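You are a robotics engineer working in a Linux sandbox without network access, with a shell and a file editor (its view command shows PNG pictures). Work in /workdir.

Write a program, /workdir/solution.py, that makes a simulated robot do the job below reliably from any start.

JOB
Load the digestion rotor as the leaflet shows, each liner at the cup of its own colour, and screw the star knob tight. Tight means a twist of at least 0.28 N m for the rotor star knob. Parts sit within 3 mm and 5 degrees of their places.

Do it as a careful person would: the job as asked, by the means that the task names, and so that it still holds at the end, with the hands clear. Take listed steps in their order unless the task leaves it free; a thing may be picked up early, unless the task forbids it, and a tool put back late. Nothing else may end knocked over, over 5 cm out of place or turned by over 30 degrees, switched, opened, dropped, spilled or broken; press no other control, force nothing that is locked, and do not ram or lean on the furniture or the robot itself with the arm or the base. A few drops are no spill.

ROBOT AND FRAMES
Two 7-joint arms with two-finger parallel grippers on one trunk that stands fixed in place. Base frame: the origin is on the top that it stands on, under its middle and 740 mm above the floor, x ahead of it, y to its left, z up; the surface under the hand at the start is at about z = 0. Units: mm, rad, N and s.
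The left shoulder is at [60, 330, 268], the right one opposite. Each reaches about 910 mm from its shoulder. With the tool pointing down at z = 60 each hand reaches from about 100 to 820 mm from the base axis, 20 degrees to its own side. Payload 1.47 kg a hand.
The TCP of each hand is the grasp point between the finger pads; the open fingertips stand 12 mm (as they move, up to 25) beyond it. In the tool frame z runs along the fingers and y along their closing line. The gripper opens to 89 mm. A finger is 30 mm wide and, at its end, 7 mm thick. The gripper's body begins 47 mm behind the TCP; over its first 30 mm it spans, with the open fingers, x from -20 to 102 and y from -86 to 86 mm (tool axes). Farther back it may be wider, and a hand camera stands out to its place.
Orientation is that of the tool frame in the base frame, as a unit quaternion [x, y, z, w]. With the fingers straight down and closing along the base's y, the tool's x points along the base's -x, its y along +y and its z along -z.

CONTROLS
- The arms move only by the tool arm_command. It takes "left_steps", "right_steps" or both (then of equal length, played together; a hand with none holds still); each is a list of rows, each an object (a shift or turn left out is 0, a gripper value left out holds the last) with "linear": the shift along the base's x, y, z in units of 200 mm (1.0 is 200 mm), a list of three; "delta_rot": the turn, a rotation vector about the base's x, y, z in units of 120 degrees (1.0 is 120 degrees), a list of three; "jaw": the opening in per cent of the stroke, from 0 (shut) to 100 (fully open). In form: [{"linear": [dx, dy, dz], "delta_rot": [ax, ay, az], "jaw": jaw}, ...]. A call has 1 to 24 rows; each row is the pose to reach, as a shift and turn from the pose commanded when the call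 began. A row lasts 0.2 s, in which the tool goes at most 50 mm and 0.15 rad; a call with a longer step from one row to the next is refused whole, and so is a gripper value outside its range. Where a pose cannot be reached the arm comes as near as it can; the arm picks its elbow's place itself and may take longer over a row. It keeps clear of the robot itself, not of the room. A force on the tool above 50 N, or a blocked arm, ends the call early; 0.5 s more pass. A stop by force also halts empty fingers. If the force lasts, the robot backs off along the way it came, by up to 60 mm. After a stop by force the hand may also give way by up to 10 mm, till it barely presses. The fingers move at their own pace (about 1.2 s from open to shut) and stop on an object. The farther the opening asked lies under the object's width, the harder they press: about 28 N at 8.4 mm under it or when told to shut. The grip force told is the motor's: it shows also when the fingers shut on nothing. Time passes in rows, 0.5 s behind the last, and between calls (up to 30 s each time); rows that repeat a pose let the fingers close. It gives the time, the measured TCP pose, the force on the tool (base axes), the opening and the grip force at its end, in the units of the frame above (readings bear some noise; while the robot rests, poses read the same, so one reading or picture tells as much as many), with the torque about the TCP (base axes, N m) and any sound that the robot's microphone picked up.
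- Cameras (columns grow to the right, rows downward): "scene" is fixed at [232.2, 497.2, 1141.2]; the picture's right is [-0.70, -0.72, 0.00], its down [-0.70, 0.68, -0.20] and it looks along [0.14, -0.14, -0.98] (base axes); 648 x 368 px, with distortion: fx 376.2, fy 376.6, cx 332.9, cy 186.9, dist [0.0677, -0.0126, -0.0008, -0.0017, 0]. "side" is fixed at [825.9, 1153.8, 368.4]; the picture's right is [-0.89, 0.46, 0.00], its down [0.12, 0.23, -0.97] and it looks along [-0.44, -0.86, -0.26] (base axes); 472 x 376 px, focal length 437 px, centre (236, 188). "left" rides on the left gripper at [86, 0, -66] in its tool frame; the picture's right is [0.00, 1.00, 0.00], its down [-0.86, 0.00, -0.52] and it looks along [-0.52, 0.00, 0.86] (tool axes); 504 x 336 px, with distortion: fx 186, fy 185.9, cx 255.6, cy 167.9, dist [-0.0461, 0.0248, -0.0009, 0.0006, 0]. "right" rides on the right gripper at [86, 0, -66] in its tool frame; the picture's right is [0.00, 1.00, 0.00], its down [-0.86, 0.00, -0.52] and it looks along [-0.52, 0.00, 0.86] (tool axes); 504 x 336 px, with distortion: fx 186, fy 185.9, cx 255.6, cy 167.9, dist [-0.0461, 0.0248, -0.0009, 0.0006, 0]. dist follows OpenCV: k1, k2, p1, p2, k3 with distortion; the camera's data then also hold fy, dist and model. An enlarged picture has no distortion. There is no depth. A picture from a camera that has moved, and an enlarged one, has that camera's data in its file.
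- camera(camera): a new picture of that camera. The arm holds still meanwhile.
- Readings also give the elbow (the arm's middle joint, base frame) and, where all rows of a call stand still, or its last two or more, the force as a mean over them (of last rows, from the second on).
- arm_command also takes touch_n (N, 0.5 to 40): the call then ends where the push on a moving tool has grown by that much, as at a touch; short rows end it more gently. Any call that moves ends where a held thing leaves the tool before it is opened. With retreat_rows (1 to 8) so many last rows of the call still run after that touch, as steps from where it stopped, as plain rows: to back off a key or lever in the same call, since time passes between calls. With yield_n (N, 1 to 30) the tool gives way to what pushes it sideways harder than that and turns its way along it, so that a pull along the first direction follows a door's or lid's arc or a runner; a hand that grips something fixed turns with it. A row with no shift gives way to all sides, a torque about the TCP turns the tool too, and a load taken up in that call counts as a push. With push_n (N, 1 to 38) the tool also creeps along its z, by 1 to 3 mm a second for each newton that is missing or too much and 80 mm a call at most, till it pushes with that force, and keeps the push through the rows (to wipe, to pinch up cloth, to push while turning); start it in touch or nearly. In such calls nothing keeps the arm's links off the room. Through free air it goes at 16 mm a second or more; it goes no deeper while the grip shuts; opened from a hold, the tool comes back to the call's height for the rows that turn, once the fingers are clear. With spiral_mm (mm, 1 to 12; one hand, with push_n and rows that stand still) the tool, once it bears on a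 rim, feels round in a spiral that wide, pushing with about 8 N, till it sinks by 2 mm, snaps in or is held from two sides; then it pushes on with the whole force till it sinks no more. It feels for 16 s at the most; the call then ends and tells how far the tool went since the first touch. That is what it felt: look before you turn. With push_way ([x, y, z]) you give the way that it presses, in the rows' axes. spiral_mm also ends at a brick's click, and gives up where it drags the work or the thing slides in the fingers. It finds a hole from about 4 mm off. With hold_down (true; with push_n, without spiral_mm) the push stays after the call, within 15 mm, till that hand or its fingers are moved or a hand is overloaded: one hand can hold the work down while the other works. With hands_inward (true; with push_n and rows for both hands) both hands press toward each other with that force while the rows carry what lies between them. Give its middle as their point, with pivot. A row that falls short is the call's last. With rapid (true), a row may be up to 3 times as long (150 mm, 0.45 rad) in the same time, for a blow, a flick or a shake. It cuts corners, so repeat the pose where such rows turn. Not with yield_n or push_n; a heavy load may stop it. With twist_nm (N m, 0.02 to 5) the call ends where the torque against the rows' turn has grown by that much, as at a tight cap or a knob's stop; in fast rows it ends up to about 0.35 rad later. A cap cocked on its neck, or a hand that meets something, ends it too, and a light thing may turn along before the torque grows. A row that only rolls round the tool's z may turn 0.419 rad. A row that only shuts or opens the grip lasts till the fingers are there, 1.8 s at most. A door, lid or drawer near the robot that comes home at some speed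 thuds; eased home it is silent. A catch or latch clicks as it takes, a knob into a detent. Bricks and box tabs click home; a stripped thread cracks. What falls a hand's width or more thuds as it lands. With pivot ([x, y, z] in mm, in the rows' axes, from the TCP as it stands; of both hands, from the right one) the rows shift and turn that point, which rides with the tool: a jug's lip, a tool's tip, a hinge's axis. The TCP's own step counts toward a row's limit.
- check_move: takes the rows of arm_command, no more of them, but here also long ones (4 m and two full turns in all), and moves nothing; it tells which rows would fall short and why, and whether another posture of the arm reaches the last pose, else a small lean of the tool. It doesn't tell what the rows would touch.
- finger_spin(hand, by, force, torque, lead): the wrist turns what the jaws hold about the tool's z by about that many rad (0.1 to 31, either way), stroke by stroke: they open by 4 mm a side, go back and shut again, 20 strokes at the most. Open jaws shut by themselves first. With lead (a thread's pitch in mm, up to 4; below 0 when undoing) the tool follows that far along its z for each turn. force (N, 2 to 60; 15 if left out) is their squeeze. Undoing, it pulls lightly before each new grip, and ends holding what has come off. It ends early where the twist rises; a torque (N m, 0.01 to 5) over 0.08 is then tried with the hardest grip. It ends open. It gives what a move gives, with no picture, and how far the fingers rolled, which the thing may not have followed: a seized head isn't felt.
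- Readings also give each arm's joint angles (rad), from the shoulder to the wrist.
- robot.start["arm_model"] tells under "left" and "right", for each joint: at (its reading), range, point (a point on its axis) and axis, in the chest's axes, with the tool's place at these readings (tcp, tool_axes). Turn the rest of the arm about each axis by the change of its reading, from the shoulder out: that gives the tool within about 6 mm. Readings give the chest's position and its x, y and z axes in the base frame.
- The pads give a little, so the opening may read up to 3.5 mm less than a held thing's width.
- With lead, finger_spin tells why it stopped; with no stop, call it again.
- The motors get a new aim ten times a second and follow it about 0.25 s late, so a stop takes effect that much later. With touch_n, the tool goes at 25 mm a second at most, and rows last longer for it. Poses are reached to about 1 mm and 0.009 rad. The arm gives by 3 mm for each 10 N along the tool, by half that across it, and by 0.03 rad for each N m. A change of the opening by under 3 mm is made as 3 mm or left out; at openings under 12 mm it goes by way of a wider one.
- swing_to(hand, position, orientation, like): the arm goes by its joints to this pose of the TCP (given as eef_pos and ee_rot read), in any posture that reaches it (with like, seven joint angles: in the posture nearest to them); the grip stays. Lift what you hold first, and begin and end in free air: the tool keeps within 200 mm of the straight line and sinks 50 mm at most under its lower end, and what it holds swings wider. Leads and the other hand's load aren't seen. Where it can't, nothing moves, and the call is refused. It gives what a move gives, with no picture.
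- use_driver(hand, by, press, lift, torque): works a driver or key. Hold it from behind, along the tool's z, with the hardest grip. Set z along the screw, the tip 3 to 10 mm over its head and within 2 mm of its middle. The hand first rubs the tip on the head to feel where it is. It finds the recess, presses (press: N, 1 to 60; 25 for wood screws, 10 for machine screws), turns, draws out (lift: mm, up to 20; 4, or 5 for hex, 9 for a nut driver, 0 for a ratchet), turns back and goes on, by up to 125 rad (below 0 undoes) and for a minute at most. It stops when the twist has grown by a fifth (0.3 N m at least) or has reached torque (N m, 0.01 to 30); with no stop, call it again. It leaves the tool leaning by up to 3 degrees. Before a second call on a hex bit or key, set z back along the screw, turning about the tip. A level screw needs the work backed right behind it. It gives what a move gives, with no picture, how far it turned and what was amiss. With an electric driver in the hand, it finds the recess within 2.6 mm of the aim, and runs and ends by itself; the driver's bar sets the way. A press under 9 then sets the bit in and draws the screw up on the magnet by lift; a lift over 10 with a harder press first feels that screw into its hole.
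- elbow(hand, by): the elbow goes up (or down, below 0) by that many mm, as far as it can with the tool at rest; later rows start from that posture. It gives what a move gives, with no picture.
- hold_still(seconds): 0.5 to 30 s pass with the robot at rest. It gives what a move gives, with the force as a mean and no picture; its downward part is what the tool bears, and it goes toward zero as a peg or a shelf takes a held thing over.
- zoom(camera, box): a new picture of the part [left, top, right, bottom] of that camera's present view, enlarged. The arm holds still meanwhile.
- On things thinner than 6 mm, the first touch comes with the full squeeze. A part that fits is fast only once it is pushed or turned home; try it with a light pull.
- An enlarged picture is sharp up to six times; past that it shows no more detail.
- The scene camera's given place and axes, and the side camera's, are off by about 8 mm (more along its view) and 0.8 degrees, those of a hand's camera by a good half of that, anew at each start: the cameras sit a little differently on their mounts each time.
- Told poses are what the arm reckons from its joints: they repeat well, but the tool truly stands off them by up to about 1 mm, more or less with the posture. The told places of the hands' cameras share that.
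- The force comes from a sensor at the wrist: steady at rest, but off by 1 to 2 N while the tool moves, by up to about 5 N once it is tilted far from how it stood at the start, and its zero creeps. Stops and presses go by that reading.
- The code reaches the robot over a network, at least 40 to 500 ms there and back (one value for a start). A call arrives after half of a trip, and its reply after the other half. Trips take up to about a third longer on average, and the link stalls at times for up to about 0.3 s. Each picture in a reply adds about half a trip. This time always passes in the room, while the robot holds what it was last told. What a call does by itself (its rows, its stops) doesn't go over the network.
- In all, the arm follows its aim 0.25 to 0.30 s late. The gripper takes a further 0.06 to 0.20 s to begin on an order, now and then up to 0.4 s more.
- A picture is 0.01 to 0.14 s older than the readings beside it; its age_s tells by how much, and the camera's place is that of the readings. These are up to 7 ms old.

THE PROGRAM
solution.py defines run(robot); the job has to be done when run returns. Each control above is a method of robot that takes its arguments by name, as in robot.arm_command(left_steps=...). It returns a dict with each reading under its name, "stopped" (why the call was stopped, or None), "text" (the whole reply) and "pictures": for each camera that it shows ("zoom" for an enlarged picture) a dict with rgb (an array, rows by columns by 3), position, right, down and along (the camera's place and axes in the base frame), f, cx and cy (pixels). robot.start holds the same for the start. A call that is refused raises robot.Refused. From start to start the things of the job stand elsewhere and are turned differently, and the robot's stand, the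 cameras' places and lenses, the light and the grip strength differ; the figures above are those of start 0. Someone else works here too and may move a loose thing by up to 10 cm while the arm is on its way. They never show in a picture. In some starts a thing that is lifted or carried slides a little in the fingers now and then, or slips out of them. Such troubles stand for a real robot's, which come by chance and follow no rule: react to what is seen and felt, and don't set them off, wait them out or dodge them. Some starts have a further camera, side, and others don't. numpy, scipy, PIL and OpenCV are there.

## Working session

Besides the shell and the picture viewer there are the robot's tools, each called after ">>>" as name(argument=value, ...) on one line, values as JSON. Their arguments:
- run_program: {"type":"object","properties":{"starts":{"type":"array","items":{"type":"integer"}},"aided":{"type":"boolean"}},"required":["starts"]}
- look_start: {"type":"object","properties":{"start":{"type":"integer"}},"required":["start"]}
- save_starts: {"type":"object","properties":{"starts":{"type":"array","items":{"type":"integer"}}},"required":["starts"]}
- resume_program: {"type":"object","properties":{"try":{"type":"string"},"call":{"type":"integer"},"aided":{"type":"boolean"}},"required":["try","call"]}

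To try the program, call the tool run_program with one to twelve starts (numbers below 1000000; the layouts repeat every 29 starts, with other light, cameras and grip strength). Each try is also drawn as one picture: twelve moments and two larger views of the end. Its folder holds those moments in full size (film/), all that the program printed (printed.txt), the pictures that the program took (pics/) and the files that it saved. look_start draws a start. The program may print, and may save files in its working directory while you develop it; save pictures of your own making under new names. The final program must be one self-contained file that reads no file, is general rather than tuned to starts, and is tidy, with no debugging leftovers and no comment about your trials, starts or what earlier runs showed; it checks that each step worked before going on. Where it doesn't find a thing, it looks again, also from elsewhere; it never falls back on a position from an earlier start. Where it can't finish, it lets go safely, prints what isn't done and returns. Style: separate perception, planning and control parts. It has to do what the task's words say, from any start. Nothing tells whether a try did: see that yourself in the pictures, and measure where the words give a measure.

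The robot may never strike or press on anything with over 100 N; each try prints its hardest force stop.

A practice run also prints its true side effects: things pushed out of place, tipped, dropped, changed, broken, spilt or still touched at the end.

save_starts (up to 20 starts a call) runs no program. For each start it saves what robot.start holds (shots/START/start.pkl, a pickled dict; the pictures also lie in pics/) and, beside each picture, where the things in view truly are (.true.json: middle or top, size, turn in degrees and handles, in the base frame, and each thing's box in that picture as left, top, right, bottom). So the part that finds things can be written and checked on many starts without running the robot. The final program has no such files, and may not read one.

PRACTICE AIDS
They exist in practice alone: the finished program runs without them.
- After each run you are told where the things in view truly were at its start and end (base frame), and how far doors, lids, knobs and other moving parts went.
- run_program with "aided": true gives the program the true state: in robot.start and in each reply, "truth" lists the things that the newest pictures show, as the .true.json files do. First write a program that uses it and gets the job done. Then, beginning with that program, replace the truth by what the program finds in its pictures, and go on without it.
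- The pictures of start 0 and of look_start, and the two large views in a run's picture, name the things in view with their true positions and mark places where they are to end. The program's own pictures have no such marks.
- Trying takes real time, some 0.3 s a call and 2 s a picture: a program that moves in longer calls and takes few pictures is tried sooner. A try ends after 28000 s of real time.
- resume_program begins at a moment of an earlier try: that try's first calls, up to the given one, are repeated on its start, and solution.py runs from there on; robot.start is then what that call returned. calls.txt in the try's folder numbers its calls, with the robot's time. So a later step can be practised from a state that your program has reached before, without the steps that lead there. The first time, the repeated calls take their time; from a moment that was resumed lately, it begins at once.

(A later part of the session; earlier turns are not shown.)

View /workdir/runs/093_start416/film.png

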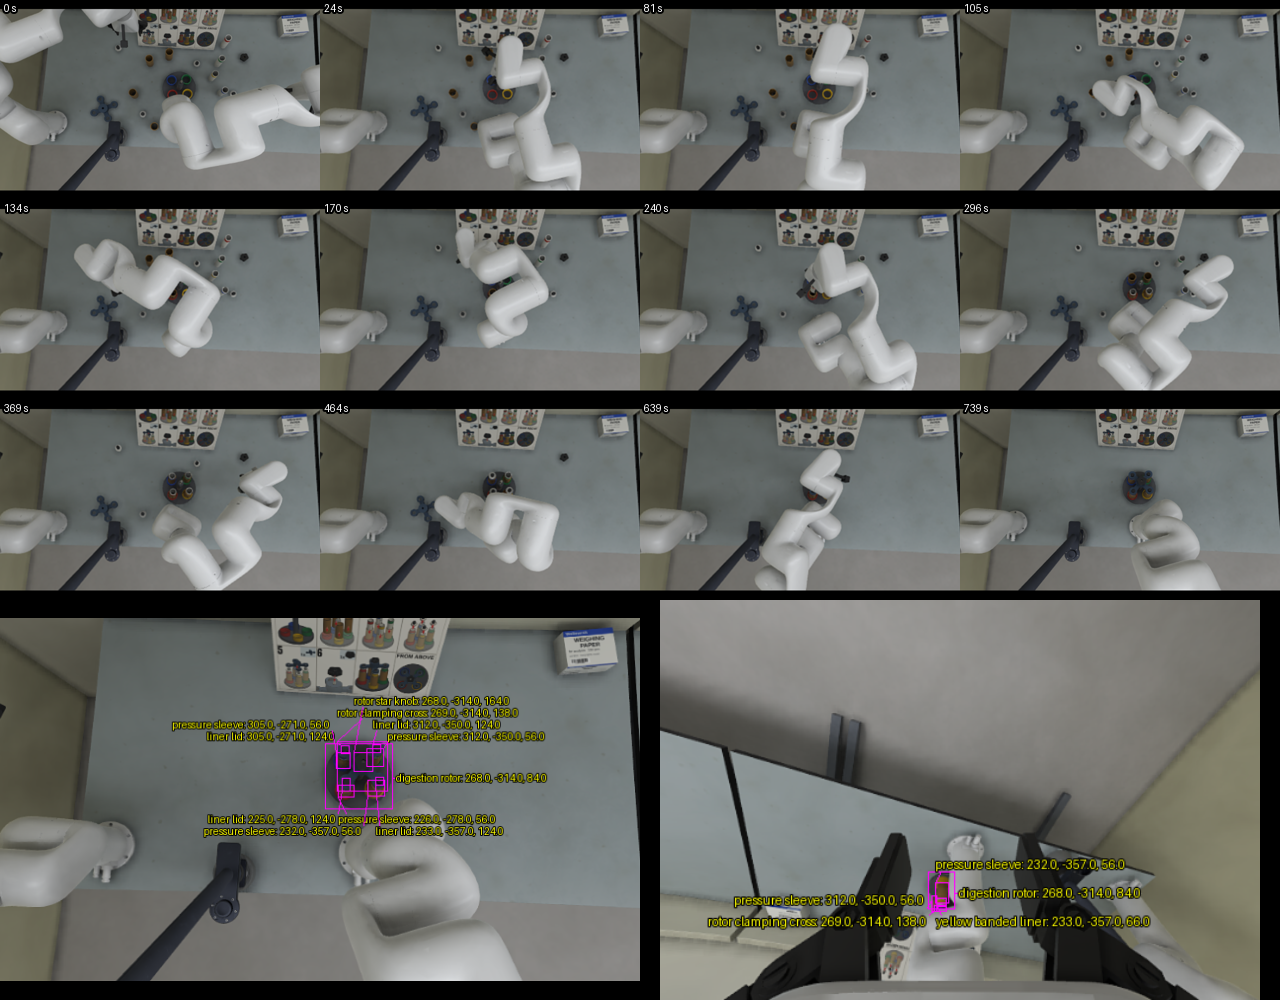

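>>> run_program(starts=[418,419,420,421,422,423,424,425,426,427,428,429])

```text
start 418: the program ran to its end; ended at 894 s after 469 calls; force stops 0; side effects: none; picture: runs/094_start418/film.png
truly, at the start (base frame, mm): digestion rotor middle [253.0, 204.0, 84.0], turned -66.0 degrees; pressure sleeve middle [377.0, 88.0, 42.0], turned 38.0 degrees; red banded liner middle [162.0, -63.0, 52.0], turned -68.0 degrees; liner lid middle [370.0, 355.0, 14.0], turned 99.0 degrees; pressure sleeve middle [446.0, 234.0, 42.0], turned -117.0 degrees; yellow banded liner middle [196.0, -14.0, 52.0], turned 60.0 degrees; liner lid middle [563.0, 280.0, 14.0], turned 94.0 degrees; pressure sleeve middle [471.0, 166.0, 42.0], turned 122.0 degrees; green banded liner middle [322.0, -31.0, 52.0], turned -64.0 degrees; liner lid middle [192.0, 413.0, 14.0], turned -52.0 degrees; pressure sleeve middle [450.0, 445.0, 42.0], turned -35.0 degrees; blue banded liner middle [252.0, -96.0, 52.0], turned -78.0 degrees; liner lid middle [86.0, 147.0, 14.0], turned -91.0 degrees; rotor clamping cross middle [606.0, 464.0, 15.0], turned -144.0 degrees; rotor star knob middle [35.0, -132.0, 11.0], turned -67.0 degrees; leaflet middle [511.0, -62.0, 133.0], turned -135.0 degrees
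truly, at the end (base frame, mm): digestion rotor middle [253.0, 204.0, 84.0], turned -66.0 degrees; pressure sleeve middle [306.0, 184.0, 56.0], turned 57.0 degrees; red banded liner middle [202.0, 225.0, 66.0], turned -17.0 degrees; liner lid middle [202.0, 224.0, 124.0], turned -42.0 degrees; pressure sleeve middle [273.0, 257.0, 56.0], turned -69.0 degrees; yellow banded liner middle [233.0, 151.0, 66.0], turned 56.0 degrees; liner lid middle [274.0, 256.0, 124.0], turned 104.0 degrees; pressure sleeve middle [201.0, 225.0, 56.0], turned 80.0 degrees; green banded liner middle [306.0, 183.0, 66.0], turned -31.0 degrees; liner lid middle [306.0, 184.0, 124.0], turned -113.0 degrees; pressure sleeve middle [233.0, 152.0, 56.0], turned -128.0 degrees; blue banded liner middle [273.0, 257.0, 66.0], turned 20.0 degrees; liner lid middle [234.0, 151.0, 124.0], turned -61.0 degrees; rotor clamping cross middle [253.0, 204.0, 138.0], turned -156.0 degrees; rotor star knob middle [253.0, 204.0, 164.0], turned 146.0 degrees
The rotor is loaded and the knob tightened to 0.47 N m.

start 419: the program ran to its end; ended at 776 s after 498 calls; force stops 0; side effects: none; picture: runs/094_start419/film.png
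truly, at the start (base frame, mm): digestion rotor middle [184.0, 174.0, 84.0], turned -47.0 degrees; pressure sleeve middle [436.0, 273.0, 42.0], turned -38.0 degrees; red banded liner middle [231.0, -88.0, 52.0], turned -71.0 degrees; liner lid middle [347.0, 413.0, 14.0], turned -135.0 degrees; pressure sleeve middle [334.0, 248.0, 42.0], turned -47.0 degrees; yellow banded liner middle [157.0, -48.0, 52.0], turned -114.0 degrees; liner lid middle [386.0, 98.0, 14.0], turned 175.0 degrees; pressure sleeve middle [372.0, 319.0, 42.0], turned -129.0 degrees; green banded liner middle [308.0, -9.0, 52.0], turned 38.0 degrees; liner lid middle [168.0, -135.0, 14.0], turned -97.0 degrees; pressure sleeve middle [584.0, 238.0, 42.0], turned -116.0 degrees; blue banded liner middle [85.0, 39.0, 52.0], turned 34.0 degrees; liner lid middle [242.0, 10.0, 14.0], turned -77.0 degrees; rotor clamping cross middle [554.0, 485.0, 15.0], turned -64.0 degrees; rotor star knob middle [97.0, -104.0, 11.0], turned 11.0 degrees; leaflet middle [500.0, -44.0, 133.0], turned -133.0 degrees
truly, at the end (base frame, mm): digestion rotor middle [184.0, 174.0, 84.0], turned -47.0 degrees; pressure sleeve middle [239.0, 172.0, 56.0], turned -60.0 degrees; red banded liner middle [128.0, 176.0, 66.0], turned -177.0 degrees; liner lid middle [240.0, 171.0, 124.0], turned 172.0 degrees; pressure sleeve middle [187.0, 229.0, 56.0], turned 30.0 degrees; yellow banded liner middle [181.0, 118.0, 66.0], turned -97.0 degrees; liner lid middle [128.0, 176.0, 124.0], turned 83.0 degrees; pressure sleeve middle [128.0, 176.0, 56.0], turned 28.0 degrees; green banded liner middle [240.0, 171.0, 66.0], turned 68.0 degrees; liner lid middle [181.0, 118.0, 124.0], turned -99.0 degrees; pressure sleeve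 middle [181.0, 118.0, 56.0], turned -160.0 degrees; blue banded liner middle [187.0, 229.0, 66.0], turned -108.0 degrees; liner lid middle [187.0, 229.0, 124.0], turned -10.0 degrees; rotor clamping cross middle [184.0, 174.0, 138.0], turned -137.0 degrees; rotor star knob middle [184.0, 174.0, 164.0], turned 43.0 degrees
The rotor is loaded and the knob tightened to 0.43 N m.

start 420: the program ran to its end; ended at 782 s after 484 calls; force stops 0; side effects: none; picture: runs/094_start420/film.png
truly, at the start (base frame, mm): digestion rotor middle [355.0, -229.0, 84.0], turned -51.0 degrees; pressure sleeve middle [59.0, -202.0, 42.0], turned 25.0 degrees; red banded liner middle [707.0, -242.0, 52.0], turned -88.0 degrees; liner lid middle [433.0, -93.0, 14.0], turned -166.0 degrees; pressure sleeve middle [281.0, -65.0, 42.0], turned 150.0 degrees; yellow banded liner middle [470.0, -328.0, 52.0], turned -174.0 degrees; liner lid middle [246.0, -374.0, 14.0], turned -35.0 degrees; pressure sleeve middle [234.0, -141.0, 42.0], turned 5.0 degrees; green banded liner middle [540.0, -242.0, 52.0], turned -41.0 degrees; liner lid middle [632.0, -292.0, 14.0], turned -59.0 degrees; pressure sleeve middle [177.0, -38.0, 42.0], turned -112.0 degrees; blue banded liner middle [553.0, -372.0, 52.0], turned -147.0 degrees; liner lid middle [402.0, -405.0, 14.0], turned 143.0 degrees; rotor clamping cross middle [162.0, 133.0, 15.0], turned 85.0 degrees; rotor star knob middle [698.0, -458.0, 11.0], turned -10.0 degrees; leaflet middle [564.0, 0.0, 133.0], turned -44.0 degrees
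truly, at the end (base frame, mm): digestion rotor middle [355.0, -229.0, 84.0], turned -52.0 degrees; pressure sleeve middle [411.0, -236.0, 56.0], turned -41.0 degrees; red banded liner middle [299.0, -223.0, 66.0], turned 8.0 degrees; liner lid middle [348.0, -285.0, 124.0], turned 138.0 degrees; pressure sleeve middle [361.0, -174.0, 56.0], turned 154.0 degrees; yellow banded liner middle [348.0, -285.0, 66.0], turned 117.0 degrees; liner lid middle [411.0, -236.0, 124.0], turned -2.0 degrees; pressure sleeve middle [299.0, -223.0, 56.0], turned 98.0 degrees; green banded liner middle [412.0, -235.0, 66.0], turned -35.0 degrees; liner lid middle [299.0, -223.0, 124.0], turned 55.0 degrees; pressure sleeve middle [348.0, -285.0, 56.0], turned 112.0 degrees; blue banded liner middle [361.0, -174.0, 66.0], turned -95.0 degrees; liner lid middle [361.0, -173.0, 124.0], turned 175.0 degrees; rotor clamping cross middle [355.0, -229.0, 138.0], turned 128.0 degrees; rotor star knob middle [355.0, -229.0, 164.0], turned 43.0 degrees
lid at the blue cup: the part is no longer where it was
The rotor is loaded and the knob tightened to 0.47 N m.

start 421: the program ran to its end; ended at 798 s after 476 calls; force stops 0; side effects: none; picture: runs/094_start421/film.png
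truly, at the start (base frame, mm): digestion rotor middle [333.0, 221.0, 84.0], turned -127.0 degrees; pressure sleeve middle [404.0, 86.0, 42.0], turned -74.0 degrees; red banded liner middle [205.0, -49.0, 52.0], turned 38.0 degrees; liner lid middle [555.0, 320.0, 14.0], turned 100.0 degrees; pressure sleeve middle [252.0, 414.0, 42.0], turned 92.0 degrees; yellow banded liner middle [204.0, 88.0, 52.0], turned -155.0 degrees; liner lid middle [429.0, 410.0, 14.0], turned -22.0 degrees; pressure sleeve middle [517.0, 186.0, 42.0], turned -174.0 degrees; green banded liner middle [369.0, 28.0, 52.0], turned -72.0 degrees; liner lid middle [273.0, 11.0, 14.0], turned -88.0 degrees; pressure sleeve middle [632.0, 233.0, 42.0], turned 96.0 degrees; blue banded liner middle [169.0, 6.0, 52.0], turned 77.0 degrees; liner lid middle [156.0, 135.0, 14.0], turned 97.0 degrees; rotor clamping cross middle [489.0, 543.0, 15.0], turned -8.0 degrees; rotor star knob middle [255.0, -130.0, 11.0], turned 113.0 degrees; leaflet middle [529.0, -26.0, 133.0], turned -135.0 degrees
truly, at the end (base frame, mm): digestion rotor middle [333.0, 221.0, 84.0], turned -127.0 degrees; pressure sleeve middle [389.0, 229.0, 56.0], turned -6.0 degrees; red banded liner middle [326.0, 277.0, 66.0], turned 174.0 degrees; liner lid middle [278.0, 213.0, 124.0], turned 8.0 degrees; pressure sleeve middle [341.0, 166.0, 56.0], turned -20.0 degrees; yellow banded liner middle [278.0, 213.0, 66.0], turned 121.0 degrees; liner lid middle [341.0, 166.0, 124.0], turned -65.0 degrees; pressure sleeve middle [326.0, 277.0, 56.0], turned -77.0 degrees; green banded liner middle [341.0, 166.0, 66.0], turned -71.0 degrees; liner lid middle [326.0, 277.0, 124.0], turned 10.0 degrees; pressure sleeve middle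 [278.0, 213.0, 56.0], turned 4.0 degrees; blue banded liner middle [389.0, 229.0, 66.0], turned 139.0 degrees; liner lid middle [389.0, 228.0, 124.0], turned 144.0 degrees; rotor clamping cross middle [334.0, 221.0, 138.0], turned -37.0 degrees; rotor star knob middle [333.0, 221.0, 164.0], turned -112.0 degrees
lid at the green cup: the part is no longer where it was
The rotor is loaded and the knob tightened to 0.49 N m.

start 422: the program ran to its end; ended at 1011 s after 560 calls; force stops 0; side effects: none; picture: runs/094_start422/film.png
truly, at the start (base frame, mm): digestion rotor middle [341.0, 211.0, 84.0], turned -137.0 degrees; pressure sleeve middle [693.0, 246.0, 42.0], turned -31.0 degrees; red banded liner middle [245.0, -77.0, 52.0], turned 136.0 degrees; liner lid middle [398.0, 334.0, 14.0], turned -139.0 degrees; pressure sleeve middle [574.0, 246.0, 42.0], turned 144.0 degrees; yellow banded liner middle [100.0, 171.0, 52.0], turned -64.0 degrees; liner lid middle [603.0, 356.0, 14.0], turned -76.0 degrees; pressure sleeve middle [633.0, 431.0, 42.0], turned 99.0 degrees; green banded liner middle [370.0, 42.0, 52.0], turned -135.0 degrees; liner lid middle [221.0, 356.0, 14.0], turned -173.0 degrees; pressure sleeve middle [263.0, 434.0, 42.0], turned 97.0 degrees; blue banded liner middle [228.0, 100.0, 52.0], turned -117.0 degrees; liner lid middle [297.0, -17.0, 14.0], turned 28.0 degrees; rotor clamping cross middle [497.0, 562.0, 15.0], turned 86.0 degrees; rotor star knob middle [132.0, -91.0, 11.0], turned -158.0 degrees; leaflet middle [531.0, -16.0, 133.0], turned -134.0 degrees
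truly, at the end (base frame, mm): digestion rotor middle [341.0, 211.0, 84.0], turned -137.0 degrees; pressure sleeve middle [397.0, 210.0, 56.0], turned -62.0 degrees; red banded liner middle [343.0, 267.0, 66.0], turned 22.0 degrees; liner lid middle [339.0, 154.0, 124.0], turned 170.0 degrees; pressure sleeve middle [285.0, 212.0, 56.0], turned 12.0 degrees; yellow banded liner middle [285.0, 212.0, 66.0], turned -145.0 degrees; liner lid middle [344.0, 267.0, 124.0], turned -48.0 degrees; pressure sleeve middle [339.0, 155.0, 56.0], turned 27.0 degrees; green banded liner middle [338.0, 154.0, 66.0], turned -133.0 degrees; liner lid middle [397.0, 209.0, 124.0], turned -173.0 degrees; pressure sleeve middle [343.0, 267.0, 56.0], turned 145.0 degrees; blue banded liner middle [397.0, 209.0, 66.0], turned -77.0 degrees; liner lid middle [285.0, 212.0, 124.0], turned -35.0 degrees; rotor clamping cross middle [341.0, 211.0, 138.0], turned 43.0 degrees; rotor star knob middle [341.0, 211.0, 164.0], turned -86.0 degrees
liner at the red cup: a move was stopped: stopped in row 8 (left hand): the held thing left the tool; the commanded pose is now the measured one
lid at the blue cup: the part is no longer where it was
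The rotor is loaded and the knob tightened to 0.47 N m.

start 423: the program ran to its end; ended at 874 s after 523 calls; force stops 0; side effects: none; picture: runs/094_start423/film.png
truly, at the start (base frame, mm): digestion rotor middle [339.0, 222.0, 84.0], turned 47.0 degrees; pressure sleeve middle [479.0, 278.0, 42.0], turned -89.0 degrees; red banded liner middle [196.0, -38.0, 52.0], turned -152.0 degrees; liner lid middle [476.0, 488.0, 14.0], turned -13.0 degrees; pressure sleeve middle [559.0, 305.0, 42.0], turned -72.0 degrees; yellow banded liner middle [254.0, 29.0, 52.0], turned -20.0 degrees; liner lid middle [582.0, 504.0, 14.0], turned -139.0 degrees; pressure sleeve middle [475.0, 161.0, 42.0], turned 101.0 degrees; green banded liner middle [320.0, 0.0, 52.0], turned -5.0 degrees; liner lid middle [417.0, 87.0, 14.0], turned -85.0 degrees; pressure sleeve middle [533.0, 203.0, 42.0], turned -146.0 degrees; blue banded liner middle [302.0, 64.0, 52.0], turned 34.0 degrees; liner lid middle [266.0, -119.0, 14.0], turned -134.0 degrees; rotor clamping cross middle [711.0, 440.0, 15.0], turned 4.0 degrees; rotor star knob middle [125.0, -3.0, 11.0], turned -91.0 degrees; leaflet middle [523.0, -25.0, 133.0], turned -135.0 degrees
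truly, at the end (base frame, mm): digestion rotor middle [339.0, 222.0, 84.0], turned 47.0 degrees; pressure sleeve middle [395.0, 224.0, 56.0], turned -117.0 degrees; red banded liner middle [341.0, 166.0, 66.0], turned -155.0 degrees; liner lid middle [338.0, 278.0, 124.0], turned -12.0 degrees; pressure sleeve middle [341.0, 167.0, 56.0], turned -150.0 degrees; yellow banded liner middle [395.0, 224.0, 66.0], turned 26.0 degrees; liner lid middle [341.0, 166.0, 124.0], turned 172.0 degrees; pressure sleeve middle [283.0, 221.0, 56.0], turned -38.0 degrees; green banded liner middle [338.0, 279.0, 66.0], turned 97.0 degrees; liner lid middle [283.0, 221.0, 124.0], turned 156.0 degrees; pressure sleeve middle [337.0, 279.0, 56.0], turned -64.0 degrees; blue banded liner middle [283.0, 221.0, 66.0], turned 6.0 degrees; liner lid middle [395.0, 223.0, 124.0], turned 18.0 degrees; rotor clamping cross middle [339.0, 222.0, 138.0], turned -44.0 degrees; rotor star knob middle [339.0, 222.0, 164.0], turned -59.0 degrees
liner at the red cup: a move was stopped: stopped in row 5 (left hand): the held thing left the tool; the commanded pose is now the measured one
cross: a move was stopped: stopped in row 4 (left hand): the held thing left the tool; the commanded pose is now the measured one
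The rotor is loaded and the knob tightened to 0.45 N m.

start 424: the program ran to its end; ended at 892 s after 496 calls; force stops 0; side effects: none; picture: runs/094_start424/film.png
truly, at the start (base frame, mm): digestion rotor middle [382.0, 139.0, 84.0], turned -37.0 degrees; pressure sleeve middle [224.0, 283.0, 42.0], turned 58.0 degrees; red banded liner middle [272.0, -83.0, 52.0], turned -160.0 degrees; liner lid middle [356.0, 366.0, 14.0], turned -7.0 degrees; pressure sleeve middle [562.0, 229.0, 42.0], turned 75.0 degrees; yellow banded liner middle [235.0, 200.0, 52.0], turned 23.0 degrees; liner lid middle [473.0, 259.0, 14.0], turned -88.0 degrees; pressure sleeve middle [487.0, 626.0, 42.0], turned -175.0 degrees; green banded liner middle [269.0, -8.0, 52.0], turned 144.0 degrees; liner lid middle [153.0, 221.0, 14.0], turned -77.0 degrees; pressure sleeve middle [614.0, 368.0, 42.0], turned 51.0 degrees; blue banded liner middle [166.0, 66.0, 52.0], turned -108.0 degrees; liner lid middle [206.0, -136.0, 14.0], turned -53.0 degrees; rotor clamping cross middle [477.0, 425.0, 15.0], turned 162.0 degrees; rotor star knob middle [108.0, 131.0, 11.0], turned -105.0 degrees; leaflet middle [544.0, -25.0, 133.0], turned -136.0 degrees
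truly, at the end (base frame, mm): digestion rotor middle [382.0, 139.0, 84.0], turned -37.0 degrees; pressure sleeve middle [438.0, 147.0, 56.0], turned 27.0 degrees; red banded liner middle [327.0, 130.0, 66.0], turned 117.0 degrees; liner lid middle [327.0, 130.0, 124.0], turned -118.0 degrees; pressure sleeve middle [391.0, 83.0, 56.0], turned 45.0 degrees; yellow banded liner middle [391.0, 83.0, 66.0], turned -1.0 degrees; liner lid middle [375.0, 195.0, 124.0], turned -49.0 degrees; pressure sleeve middle [374.0, 195.0, 56.0], turned -107.0 degrees; green banded liner middle [438.0, 147.0, 66.0], turned -175.0 degrees; liner lid middle [438.0, 147.0, 124.0], turned -59.0 degrees; pressure sleeve middle [327.0, 130.0, 56.0], turned -111.0 degrees; blue banded liner middle [374.0, 195.0, 66.0], turned 32.0 degrees; liner lid middle [392.0, 83.0, 124.0], turned -14.0 degrees; rotor clamping cross middle [383.0, 139.0, 138.0], turned 144.0 degrees; rotor star knob middle [382.0, 139.0, 164.0], turned -9.0 degrees
The rotor is loaded and the knob tightened to 0.45 N m.

start 425: the program ran to its end; ended at 788 s after 505 calls; force stops 0; side effects: none; picture: runs/094_start425/film.png
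truly, at the start (base frame, mm): digestion rotor middle [323.0, 187.0, 84.0], turned -141.0 degrees; pressure sleeve middle [327.0, 487.0, 42.0], turned -2.0 degrees; red banded liner middle [194.0, -88.0, 52.0], turned -62.0 degrees; liner lid middle [530.0, 206.0, 14.0], turned 97.0 degrees; pressure sleeve middle [217.0, 336.0, 42.0], turned 72.0 degrees; yellow banded liner middle [202.0, 13.0, 52.0], turned -23.0 degrees; liner lid middle [149.0, 270.0, 14.0], turned -15.0 degrees; pressure sleeve middle [437.0, 372.0, 42.0], turned -49.0 degrees; green banded liner middle [289.0, -38.0, 52.0], turned -157.0 degrees; liner lid middle [260.0, 49.0, 14.0], turned 58.0 degrees; pressure sleeve middle [627.0, 434.0, 42.0], turned -96.0 degrees; blue banded liner middle [166.0, 118.0, 52.0], turned 69.0 degrees; liner lid middle [368.0, 33.0, 14.0], turned -114.0 degrees; rotor clamping cross middle [700.0, 295.0, 15.0], turned 134.0 degrees; rotor star knob middle [110.0, 51.0, 11.0], turned -1.0 degrees; leaflet middle [513.0, -30.0, 133.0], turned -135.0 degrees
truly, at the end (base frame, mm): digestion rotor middle [321.0, 187.0, 84.0], turned -142.0 degrees; pressure sleeve middle [314.0, 131.0, 56.0], turned -129.0 degrees; red banded liner middle [329.0, 242.0, 66.0], turned -48.0 degrees; liner lid middle [265.0, 194.0, 124.0], turned -29.0 degrees; pressure sleeve middle [377.0, 180.0, 56.0], turned 45.0 degrees; yellow banded liner middle [265.0, 194.0, 66.0], turned -121.0 degrees; liner lid middle [377.0, 179.0, 124.0], turned -22.0 degrees; pressure sleeve middle [329.0, 242.0, 56.0], turned 35.0 degrees; green banded liner middle [314.0, 131.0, 66.0], turned -166.0 degrees; liner lid middle [329.0, 242.0, 124.0], turned 141.0 degrees; pressure sleeve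 middle [265.0, 194.0, 56.0], turned 104.0 degrees; blue banded liner middle [377.0, 179.0, 66.0], turned 101.0 degrees; liner lid middle [314.0, 132.0, 124.0], turned 89.0 degrees; rotor clamping cross middle [321.0, 187.0, 138.0], turned 127.0 degrees; rotor star knob middle [321.0, 187.0, 164.0], turned -40.0 degrees
lid at the green cup: the part is no longer where it was
The rotor is loaded and the knob tightened to 0.46 N m.

start 426: the program ran to its end; ended at 735 s after 524 calls; force stops 0; side effects: none; picture: runs/094_start426/film.png
truly, at the start (base frame, mm): digestion rotor middle [332.0, 178.0, 84.0], turned -131.0 degrees; pressure sleeve middle [593.0, 343.0, 42.0], turned 132.0 degrees; red banded liner middle [217.0, 3.0, 52.0], turned -104.0 degrees; liner lid middle [268.0, 341.0, 14.0], turned 117.0 degrees; pressure sleeve middle [461.0, 281.0, 42.0], turned -51.0 degrees; yellow banded liner middle [161.0, 296.0, 52.0], turned -97.0 degrees; liner lid middle [562.0, 425.0, 14.0], turned 167.0 degrees; pressure sleeve middle [376.0, 363.0, 42.0], turned 58.0 degrees; green banded liner middle [231.0, 83.0, 52.0], turned 172.0 degrees; liner lid middle [170.0, 148.0, 14.0], turned 52.0 degrees; pressure sleeve middle [514.0, 497.0, 42.0], turned 142.0 degrees; blue banded liner middle [169.0, 35.0, 52.0], turned -36.0 degrees; liner lid middle [101.0, 203.0, 14.0], turned -165.0 degrees; rotor clamping cross middle [711.0, 440.0, 15.0], turned -67.0 degrees; rotor star knob middle [60.0, 71.0, 11.0], turned -167.0 degrees; leaflet middle [604.0, 44.0, 133.0], turned -138.0 degrees
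truly, at the end (base frame, mm): digestion rotor middle [332.0, 178.0, 84.0], turned -131.0 degrees; pressure sleeve middle [388.0, 182.0, 56.0], turned 105.0 degrees; red banded liner middle [328.0, 234.0, 66.0], turned 17.0 degrees; liner lid middle [329.0, 234.0, 124.0], turned 141.0 degrees; pressure sleeve middle [336.0, 122.0, 56.0], turned -128.0 degrees; yellow banded liner middle [277.0, 174.0, 66.0], turned 148.0 degrees; liner lid middle [277.0, 174.0, 124.0], turned 50.0 degrees; pressure sleeve middle [328.0, 234.0, 56.0], turned 142.0 degrees; green banded liner middle [336.0, 121.0, 66.0], turned 174.0 degrees; liner lid middle [336.0, 122.0, 124.0], turned 75.0 degrees; pressure sleeve middle [277.0, 174.0, 56.0], turned -15.0 degrees; blue banded liner middle [389.0, 181.0, 66.0], turned 18.0 degrees; liner lid middle [389.0, 181.0, 124.0], turned -112.0 degrees; rotor clamping cross middle [333.0, 178.0, 138.0], turned -132.0 degrees; rotor star knob middle [332.0, 178.0, 164.0], turned -133.0 degrees
The rotor is loaded and the knob tightened to 0.47 N m.

start 427: the program ran to its end; ended at 927 s after 595 calls; force stops 0; side effects: none; picture: runs/094_start427/film.png
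truly, at the start (base frame, mm): digestion rotor middle [330.0, -172.0, 84.0], turned -137.0 degrees; pressure sleeve middle [268.0, -365.0, 42.0], turned 110.0 degrees; red banded liner middle [557.0, -205.0, 52.0], turned 84.0 degrees; liner lid middle [294.0, 73.0, 14.0], turned 134.0 degrees; pressure sleeve middle [480.0, -125.0, 42.0], turned -70.0 degrees; yellow banded liner middle [455.0, -346.0, 52.0], turned -6.0 degrees; liner lid middle [197.0, -105.0, 14.0], turned -37.0 degrees; pressure sleeve middle [48.0, -183.0, 42.0], turned -171.0 degrees; green banded liner middle [496.0, -234.0, 52.0], turned -159.0 degrees; liner lid middle [393.0, -423.0, 14.0], turned 82.0 degrees; pressure sleeve middle [196.0, -313.0, 42.0], turned -135.0 degrees; blue banded liner middle [546.0, -466.0, 52.0], turned 145.0 degrees; liner lid middle [349.0, -475.0, 14.0], turned 99.0 degrees; rotor clamping cross middle [170.0, 108.0, 15.0], turned 49.0 degrees; rotor star knob middle [609.0, -366.0, 11.0], turned -107.0 degrees; leaflet middle [591.0, -32.0, 133.0], turned -45.0 degrees
truly, at the end (base frame, mm): digestion rotor middle [330.0, -172.0, 84.0], turned -137.0 degrees; pressure sleeve middle [328.0, -227.0, 56.0], turned 72.0 degrees; red banded liner middle [331.0, -115.0, 66.0], turned 123.0 degrees; liner lid middle [274.0, -169.0, 124.0], turned 173.0 degrees; pressure sleeve middle [274.0, -170.0, 56.0], turned 95.0 degrees; yellow banded liner middle [274.0, -169.0, 66.0], turned 145.0 degrees; liner lid middle [328.0, -227.0, 124.0], turned -132.0 degrees; pressure sleeve middle [331.0, -116.0, 56.0], turned 92.0 degrees; green banded liner middle [328.0, -227.0, 66.0], turned 127.0 degrees; liner lid middle [386.0, -173.0, 124.0], turned 120.0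 degrees; pressure sleeve middle [386.0, -173.0, 56.0], turned -116.0 degrees; blue banded liner middle [386.0, -173.0, 66.0], turned -29.0 degrees; liner lid middle [331.0, -115.0, 124.0], turned 165.0 degrees; rotor clamping cross middle [330.0, -171.0, 138.0], turned 43.0 degrees; rotor star knob middle [330.0, -172.0, 164.0], turned -56.0 degrees
sleeve at the yellow cup: a move was stopped: stopped in row 4 (right hand): the held thing left the tool; the commanded pose is now the measured one
sleeve at the red cup: a move was stopped: stopped in row 5 (right hand): the held thing left the tool; the commanded pose is now the measured one
sleeve at the red cup: a move was stopped: stopped in row 5 (right hand): the held thing left the tool; the commanded pose is now the measured one
liner at the blue cup: a move was stopped: stopped in row 10 (right hand): the held thing left the tool; the commanded pose is now the measured one
The rotor is loaded and the knob tightened to 0.45 N m.

start 428: the program ran to its end; ended at 867 s after 511 calls; force stops 0; side effects: none; picture: runs/094_start428/film.png
truly, at the start (base frame, mm): digestion rotor middle [302.0, 165.0, 84.0], turned -130.0 degrees; pressure sleeve middle [502.0, 366.0, 42.0], turned -24.0 degrees; red banded liner middle [112.0, -46.0, 52.0], turned 135.0 degrees; liner lid middle [638.0, 314.0, 14.0], turned 20.0 degrees; pressure sleeve middle [404.0, 59.0, 42.0], turned -46.0 degrees; yellow banded liner middle [131.0, 136.0, 52.0], turned 179.0 degrees; liner lid middle [381.0, 388.0, 14.0], turned 87.0 degrees; pressure sleeve middle [289.0, 459.0, 42.0], turned -160.0 degrees; green banded liner middle [210.0, -20.0, 52.0], turned 154.0 degrees; liner lid middle [347.0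, 10.0, 14.0], turned -16.0 degrees; pressure sleeve middle [394.0, 292.0, 42.0], turned -116.0 degrees; blue banded liner middle [49.0, 115.0, 52.0], turned -179.0 degrees; liner lid middle [217.0, 298.0, 14.0], turned 103.0 degrees; rotor clamping cross middle [601.0, 457.0, 15.0], turned -27.0 degrees; rotor star knob middle [163.0, -95.0, 11.0], turned -150.0 degrees; leaflet middle [502.0, -33.0, 133.0], turned -136.0 degrees
truly, at the end (base frame, mm): digestion rotor middle [303.0, 165.0, 84.0], turned -131.0 degrees; pressure sleeve middle [306.0, 110.0, 56.0], turned -81.0 degrees; red banded liner middle [299.0, 221.0, 66.0], turned -100.0 degrees; liner lid middle [247.0, 161.0, 124.0], turned -77.0 degrees; pressure sleeve middle [246.0, 161.0, 56.0], turned 158.0 degrees; yellow banded liner middle [247.0, 161.0, 66.0], turned 114.0 degrees; liner lid middle [299.0, 221.0, 124.0], turned 112.0 degrees; pressure sleeve middle [359.0, 169.0, 56.0], turned 144.0 degrees; green banded liner middle [306.0, 109.0, 66.0], turned 56.0 degrees; liner lid middle [306.0, 109.0, 124.0], turned -81.0 degrees; pressure sleeve middle [299.0, 221.0, 56.0], turned -23.0 degrees; blue banded liner middle [359.0, 169.0, 66.0], turned -115.0 degrees; liner lid middle [359.0, 168.0, 124.0], turned 57.0 degrees; rotor clamping cross middle [303.0, 165.0, 138.0], turned -41.0 degrees; rotor star knob middle [303.0, 165.0, 164.0], turned -71.0 degrees
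lid at the green cup: the part is no longer where it was
The rotor is loaded and the knob tightened to 0.46 N m.

start 429: the program ran to its end; ended at 731 s after 469 calls; force stops 0; side effects: none; picture: runs/094_start429/film.png
truly, at the start (base frame, mm): digestion rotor middle [339.0, 198.0, 84.0], turned -135.0 degrees; pressure sleeve middle [256.0, 494.0, 42.0], turned -125.0 degrees; red banded liner middle [256.0, -88.0, 52.0], turned -51.0 degrees; liner lid middle [463.0, 385.0, 14.0], turned 34.0 degrees; pressure sleeve middle [567.0, 301.0, 42.0], turned 121.0 degrees; yellow banded liner middle [158.0, 127.0, 52.0], turned 168.0 degrees; liner lid middle [162.0, 278.0, 14.0], turned -41.0 degrees; pressure sleeve middle [643.0, 441.0, 42.0], turned -62.0 degrees; green banded liner middle [258.0, 14.0, 52.0], turned 144.0 degrees; liner lid middle [376.0, 413.0, 14.0], turned -23.0 degrees; pressure sleeve middle [492.0, 163.0, 42.0], turned 169.0 degrees; blue banded liner middle [68.0, 57.0, 52.0], turned 61.0 degrees; liner lid middle [392.0, 57.0, 14.0], turned -126.0 degrees; rotor clamping cross middle [522.0, 561.0, 15.0], turned 47.0 degrees; rotor star knob middle [146.0, -37.0, 11.0], turned -127.0 degrees; leaflet middle [560.0, -1.0, 133.0], turned -134.0 degrees
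truly, at the end (base frame, mm): digestion rotor middle [339.0, 198.0, 84.0], turned -135.0 degrees; pressure sleeve middle [396.0, 198.0, 56.0], turned -175.0 degrees; red banded liner middle [339.0, 254.0, 66.0], turned 69.0 degrees; liner lid middle [284.0, 198.0, 124.0], turned -86.0 degrees; pressure sleeve middle [339.0, 142.0, 56.0], turned 43.0 degrees; yellow banded liner middle [284.0, 198.0, 66.0], turned 82.0 degrees; liner lid middle [396.0, 197.0, 124.0], turned -51.0 degrees; pressure sleeve middle [284.0, 198.0, 56.0], turned 137.0 degrees; green banded liner middle [339.0, 141.0, 66.0], turned 145.0 degrees; liner lid middle [339.0, 141.0, 124.0], turned -73.0 degrees; pressure sleeve middle [339.0, 254.0, 56.0], turned -111.0 degrees; blue banded liner middle [395.0, 197.0, 66.0], turned 159.0 degrees; liner lid middle [340.0, 253.0, 124.0], turned -16.0 degrees; rotor clamping cross middle [340.0, 197.0, 138.0], turned -45.0 degrees; rotor star knob middle [339.0, 198.0, 164.0], turned -54.0 degrees
The rotor is loaded and the knob tightened to 0.46 N m.
```

>>> run_program(starts=[430,431,432,433,434])

```text
start 430: the program ran to its end; ended at 906 s after 483 calls; force stops 0; side effects: none; picture: runs/095_start430/film.png
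truly, at the start (base frame, mm): digestion rotor middle [301.0, 229.0, 84.0], turned -135.0 degrees; pressure sleeve middle [600.0, 281.0, 42.0], turned 31.0 degrees; red banded liner middle [250.0, -113.0, 52.0], turned -49.0 degrees; liner lid middle [522.0, 612.0, 14.0], turned -144.0 degrees; pressure sleeve middle [516.0, 364.0, 42.0], turned 11.0 degrees; yellow banded liner middle [175.0, 152.0, 52.0], turned 137.0 degrees; liner lid middle [422.0, 291.0, 14.0], turned -41.0 degrees; pressure sleeve middle [547.0, 199.0, 42.0], turned -76.0 degrees; green banded liner middle [365.0, 88.0, 52.0], turned 123.0 degrees; liner lid middle [264.0, 21.0, 14.0], turned 101.0 degrees; pressure sleeve middle [449.0, 152.0, 42.0], turned -124.0 degrees; blue banded liner middle [202.0, -15.0, 52.0], turned 138.0 degrees; liner lid middle [130.0, 247.0, 14.0], turned -117.0 degrees; rotor clamping cross middle [770.0, 377.0, 15.0], turned -95.0 degrees; rotor star knob middle [126.0, -98.0, 11.0], turned 156.0 degrees; leaflet middle [550.0, -19.0, 133.0], turned -136.0 degrees
truly, at the end (base frame, mm): digestion rotor middle [301.0, 229.0, 84.0], turned -135.0 degrees; pressure sleeve middle [245.0, 230.0, 56.0], turned -128.0 degrees; red banded liner middle [300.0, 285.0, 66.0], turned -62.0 degrees; liner lid middle [301.0, 285.0, 124.0], turned -164.0 degrees; pressure sleeve middle [301.0, 173.0, 56.0], turned -68.0 degrees; yellow banded liner middle [245.0, 230.0, 66.0], turned 49.0 degrees; liner lid middle [301.0, 173.0, 124.0], turned -91.0 degrees; pressure sleeve middle [357.0, 229.0, 56.0], turned -87.0 degrees; green banded liner middle [301.0, 172.0, 66.0], turned 112.0 degrees; liner lid middle [245.0, 229.0, 124.0], turned 41.0 degrees; pressure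 sleeve middle [301.0, 285.0, 56.0], turned -14.0 degrees; blue banded liner middle [357.0, 229.0, 66.0], turned -163.0 degrees; liner lid middle [357.0, 228.0, 124.0], turned -77.0 degrees; rotor clamping cross middle [300.0, 229.0, 138.0], turned 135.0 degrees; rotor star knob middle [301.0, 229.0, 164.0], turned -128.0 degrees
The rotor is loaded and the knob tightened to 0.46 N m.

start 431: the program ran to its end; ended at 820 s after 502 calls; force stops 0; side effects: none; picture: runs/095_start431/film.png
truly, at the start (base frame, mm): digestion rotor middle [365.0, 160.0, 84.0], turned 127.0 degrees; pressure sleeve middle [342.0, 377.0, 42.0], turned -62.0 degrees; red banded liner middle [341.0, -144.0, 52.0], turned 20.0 degrees; liner lid middle [689.0, 361.0, 14.0], turned 139.0 degrees; pressure sleeve middle [426.0, 494.0, 42.0], turned -92.0 degrees; yellow banded liner middle [281.0, 40.0, 52.0], turned 148.0 degrees; liner lid middle [286.0, 291.0, 14.0], turned -121.0 degrees; pressure sleeve middle [523.0, 250.0, 42.0], turned -79.0 degrees; green banded liner middle [297.0, -28.0, 52.0], turned -84.0 degrees; liner lid middle [203.0, 112.0, 14.0], turned -121.0 degrees; pressure sleeve middle [447.0, 295.0, 42.0], turned 105.0 degrees; blue banded liner middle [91.0, 163.0, 52.0], turned -121.0 degrees; liner lid middle [156.0, 48.0, 14.0], turned 158.0 degrees; rotor clamping cross middle [552.0, 559.0, 15.0], turned -153.0 degrees; rotor star knob middle [227.0, -136.0, 11.0], turned -41.0 degrees; leaflet middle [556.0, 23.0, 133.0], turned -132.0 degrees
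truly, at the end (base frame, mm): digestion rotor middle [365.0, 160.0, 84.0], turned 126.0 degrees; pressure sleeve middle [310.0, 168.0, 56.0], turned 129.0 degrees; red banded liner middle [420.0, 151.0, 66.0], turned -29.0 degrees; liner lid middle [310.0, 168.0, 124.0], turned 11.0 degrees; pressure sleeve middle [373.0, 215.0, 56.0], turned -41.0 degrees; yellow banded liner middle [374.0, 215.0, 66.0], turned -104.0 degrees; liner lid middle [420.0, 151.0, 124.0], turned -129.0 degrees; pressure sleeve middle [420.0, 151.0, 56.0], turned -77.0 degrees; green banded liner middle [309.0, 169.0, 66.0], turned 175.0 degrees; liner lid middle [373.0, 215.0, 124.0], turned -40.0 degrees; pressure sleeve middle [356.0, 104.0, 56.0], turned 5.0 degrees; blue banded liner middle [356.0, 104.0, 66.0], turned -122.0 degrees; liner lid middle [356.0, 104.0, 124.0], turned -171.0 degrees; rotor clamping cross middle [365.0, 160.0, 138.0], turned 126.0 degrees; rotor star knob middle [365.0, 160.0, 164.0], turned 7.0 degrees
The rotor is loaded and the knob tightened to 0.47 N m.

start 432: the program ran to its end; ended at 867 s after 557 calls; force stops 0; side effects: none; picture: runs/095_start432/film.png
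truly, at the start (base frame, mm): digestion rotor middle [347.0, 205.0, 84.0], turned -138.0 degrees; pressure sleeve middle [417.0, 359.0, 42.0], turned 106.0 degrees; red banded liner middle [281.0, 8.0, 52.0], turned 160.0 degrees; liner lid middle [417.0, 61.0, 14.0], turned -7.0 degrees; pressure sleeve middle [606.0, 304.0, 42.0], turned 138.0 degrees; yellow banded liner middle [226.0, 106.0, 52.0], turned -30.0 degrees; liner lid middle [374.0, 572.0, 14.0], turned 148.0 degrees; pressure sleeve middle [482.0, 466.0, 42.0], turned -90.0 degrees; green banded liner middle [328.0, -35.0, 52.0], turned -136.0 degrees; liner lid middle [499.0, 272.0, 14.0], turned -93.0 degrees; pressure sleeve middle [183.0, 338.0, 42.0], turned 82.0 degrees; blue banded liner middle [144.0, 52.0, 52.0], turned 30.0 degrees; liner lid middle [129.0, -21.0, 14.0], turned 157.0 degrees; rotor clamping cross middle [618.0, 451.0, 15.0], turned 46.0 degrees; rotor star knob middle [65.0, -58.0, 11.0], turned -27.0 degrees; leaflet middle [544.0, -19.0, 133.0], turned -134.0 degrees
truly, at the end (base frame, mm): digestion rotor middle [347.0, 205.0, 84.0], turned -138.0 degrees; pressure sleeve middle [345.0, 150.0, 56.0], turned 13.0 degrees; red banded liner middle [351.0, 261.0, 66.0], turned -83.0 degrees; liner lid middle [351.0, 261.0, 124.0], turned 0.0 degrees; pressure sleeve middle [350.0, 262.0, 56.0], turned -138.0 degrees; yellow banded liner middle [292.0, 209.0, 66.0], turned -129.0 degrees; liner lid middle [345.0, 150.0, 124.0], turned 64.0 degrees; pressure sleeve middle [292.0, 209.0, 56.0], turned 109.0 degrees; green banded liner middle [345.0, 150.0, 66.0], turned -142.0 degrees; liner lid middle [404.0, 202.0, 124.0], turned -97.0 degrees; pressure sleeve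 middle [403.0, 202.0, 56.0], turned 58.0 degrees; blue banded liner middle [404.0, 202.0, 66.0], turned 83.0 degrees; liner lid middle [292.0, 208.0, 124.0], turned 66.0 degrees; rotor clamping cross middle [348.0, 206.0, 138.0], turned 42.0 degrees; rotor star knob middle [347.0, 205.0, 164.0], turned -45.0 degrees
knob: a move was stopped: stopped in row 7 (left hand): the held thing left the tool; the commanded pose is now the measured one
The rotor is loaded and the knob tightened to 0.46 N m.

start 433: the program ran to its end; ended at 725 s after 489 calls; force stops 0; side effects: none; picture: runs/095_start433/film.png
truly, at the start (base frame, mm): digestion rotor middle [258.0, 253.0, 84.0], turned -42.0 degrees; pressure sleeve middle [475.0, 236.0, 42.0], turned -29.0 degrees; red banded liner middle [205.0, -140.0, 52.0], turned -137.0 degrees; liner lid middle [282.0, 81.0, 14.0], turned -112.0 degrees; pressure sleeve middle [451.0, 405.0, 42.0], turned 83.0 degrees; yellow banded liner middle [180.0, 106.0, 52.0], turned 103.0 degrees; liner lid middle [367.0, 159.0, 14.0], turned -73.0 degrees; pressure sleeve middle [587.0, 252.0, 42.0], turned -141.0 degrees; green banded liner middle [314.0, 14.0, 52.0], turned -71.0 degrees; liner lid middle [458.0, 311.0, 14.0], turned 124.0 degrees; pressure sleeve middle [611.0, 354.0, 42.0], turned -98.0 degrees; blue banded liner middle [62.0, 128.0, 52.0], turned 32.0 degrees; liner lid middle [445.0, 144.0, 14.0], turned -45.0 degrees; rotor clamping cross middle [554.0, 476.0, 15.0], turned 56.0 degrees; rotor star knob middle [207.0, -59.0, 11.0], turned 123.0 degrees; leaflet middle [550.0, -21.0, 133.0], turned -136.0 degrees
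truly, at the end (base frame, mm): digestion rotor middle [258.0, 253.0, 84.0], turned -44.0 degrees; pressure sleeve middle [257.0, 309.0, 56.0], turned 41.0 degrees; red banded liner middle [201.0, 252.0, 66.0], turned -50.0 degrees; liner lid middle [259.0, 196.0, 124.0], turned -102.0 degrees; pressure sleeve middle [202.0, 252.0, 56.0], turned -26.0 degrees; yellow banded liner middle [259.0, 197.0, 66.0], turned 102.0 degrees; liner lid middle [201.0, 253.0, 124.0], turned -142.0 degrees; pressure sleeve middle [314.0, 254.0, 56.0], turned -132.0 degrees; green banded liner middle [314.0, 254.0, 66.0], turned -37.0 degrees; liner lid middle [257.0, 309.0, 124.0], turned 155.0 degrees; pressure sleeve middle [258.0, 197.0, 56.0], turned -177.0 degrees; blue banded liner middle [257.0, 309.0, 66.0], turned -178.0 degrees; liner lid middle [315.0, 253.0, 124.0], turned -35.0 degrees; rotor clamping cross middle [258.0, 253.0, 138.0], turned 45.0 degrees; rotor star knob middle [258.0, 253.0, 164.0], turned -149.0 degrees
The rotor is loaded and the knob tightened to 0.46 N m.

start 434: the program ran to its end; ended at 758 s after 461 calls; force stops 0; side effects: none; picture: runs/095_start434/film.png
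truly, at the start (base frame, mm): digestion rotor middle [320.0, 174.0, 84.0], turned -133.0 degrees; pressure sleeve middle [633.0, 272.0, 42.0], turned 23.0 degrees; red banded liner middle [314.0, -170.0, 52.0], turned -180.0 degrees; liner lid middle [424.0, 506.0, 14.0], turned -124.0 degrees; pressure sleeve middle [756.0, 370.0, 42.0], turned -79.0 degrees; yellow banded liner middle [271.0, 30.0, 52.0], turned 149.0 degrees; liner lid middle [507.0, 144.0, 14.0], turned -133.0 degrees; pressure sleeve middle [403.0, 399.0, 42.0], turned 42.0 degrees; green banded liner middle [309.0, -44.0, 52.0], turned -79.0 degrees; liner lid middle [320.0, 402.0, 14.0], turned -43.0 degrees; pressure sleeve middle [529.0, 325.0, 42.0], turned -169.0 degrees; blue banded liner middle [106.0, 97.0, 52.0], turned -79.0 degrees; liner lid middle [183.0, 289.0, 14.0], turned 115.0 degrees; rotor clamping cross middle [616.0, 570.0, 15.0], turned -138.0 degrees; rotor star knob middle [206.0, -122.0, 11.0], turned 117.0 degrees; leaflet middle [577.0, 12.0, 133.0], turned -135.0 degrees
truly, at the end (base frame, mm): digestion rotor middle [320.0, 174.0, 84.0], turned -133.0 degrees; pressure sleeve middle [318.0, 230.0, 56.0], turned 117.0 degrees; red banded liner middle [318.0, 229.0, 66.0], turned -160.0 degrees; liner lid middle [265.0, 172.0, 124.0], turned 89.0 degrees; pressure sleeve middle [377.0, 175.0, 56.0], turned 113.0 degrees; yellow banded liner middle [265.0, 172.0, 66.0], turned 59.0 degrees; liner lid middle [323.0, 118.0, 124.0], turned 170.0 degrees; pressure sleeve middle [265.0, 172.0, 56.0], turned -116.0 degrees; green banded liner middle [322.0, 118.0, 66.0], turned -79.0 degrees; liner lid middle [319.0, 230.0, 124.0], turned -21.0 degrees; pressure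 sleeve middle [322.0, 118.0, 56.0], turned 104.0 degrees; blue banded liner middle [377.0, 176.0, 66.0], turned -24.0 degrees; liner lid middle [377.0, 176.0, 124.0], turned 89.0 degrees; rotor clamping cross middle [321.0, 174.0, 138.0], turned 137.0 degrees; rotor star knob middle [320.0, 174.0, 164.0], turned 173.0 degrees
The rotor is loaded and the knob tightened to 0.46 N m.
```

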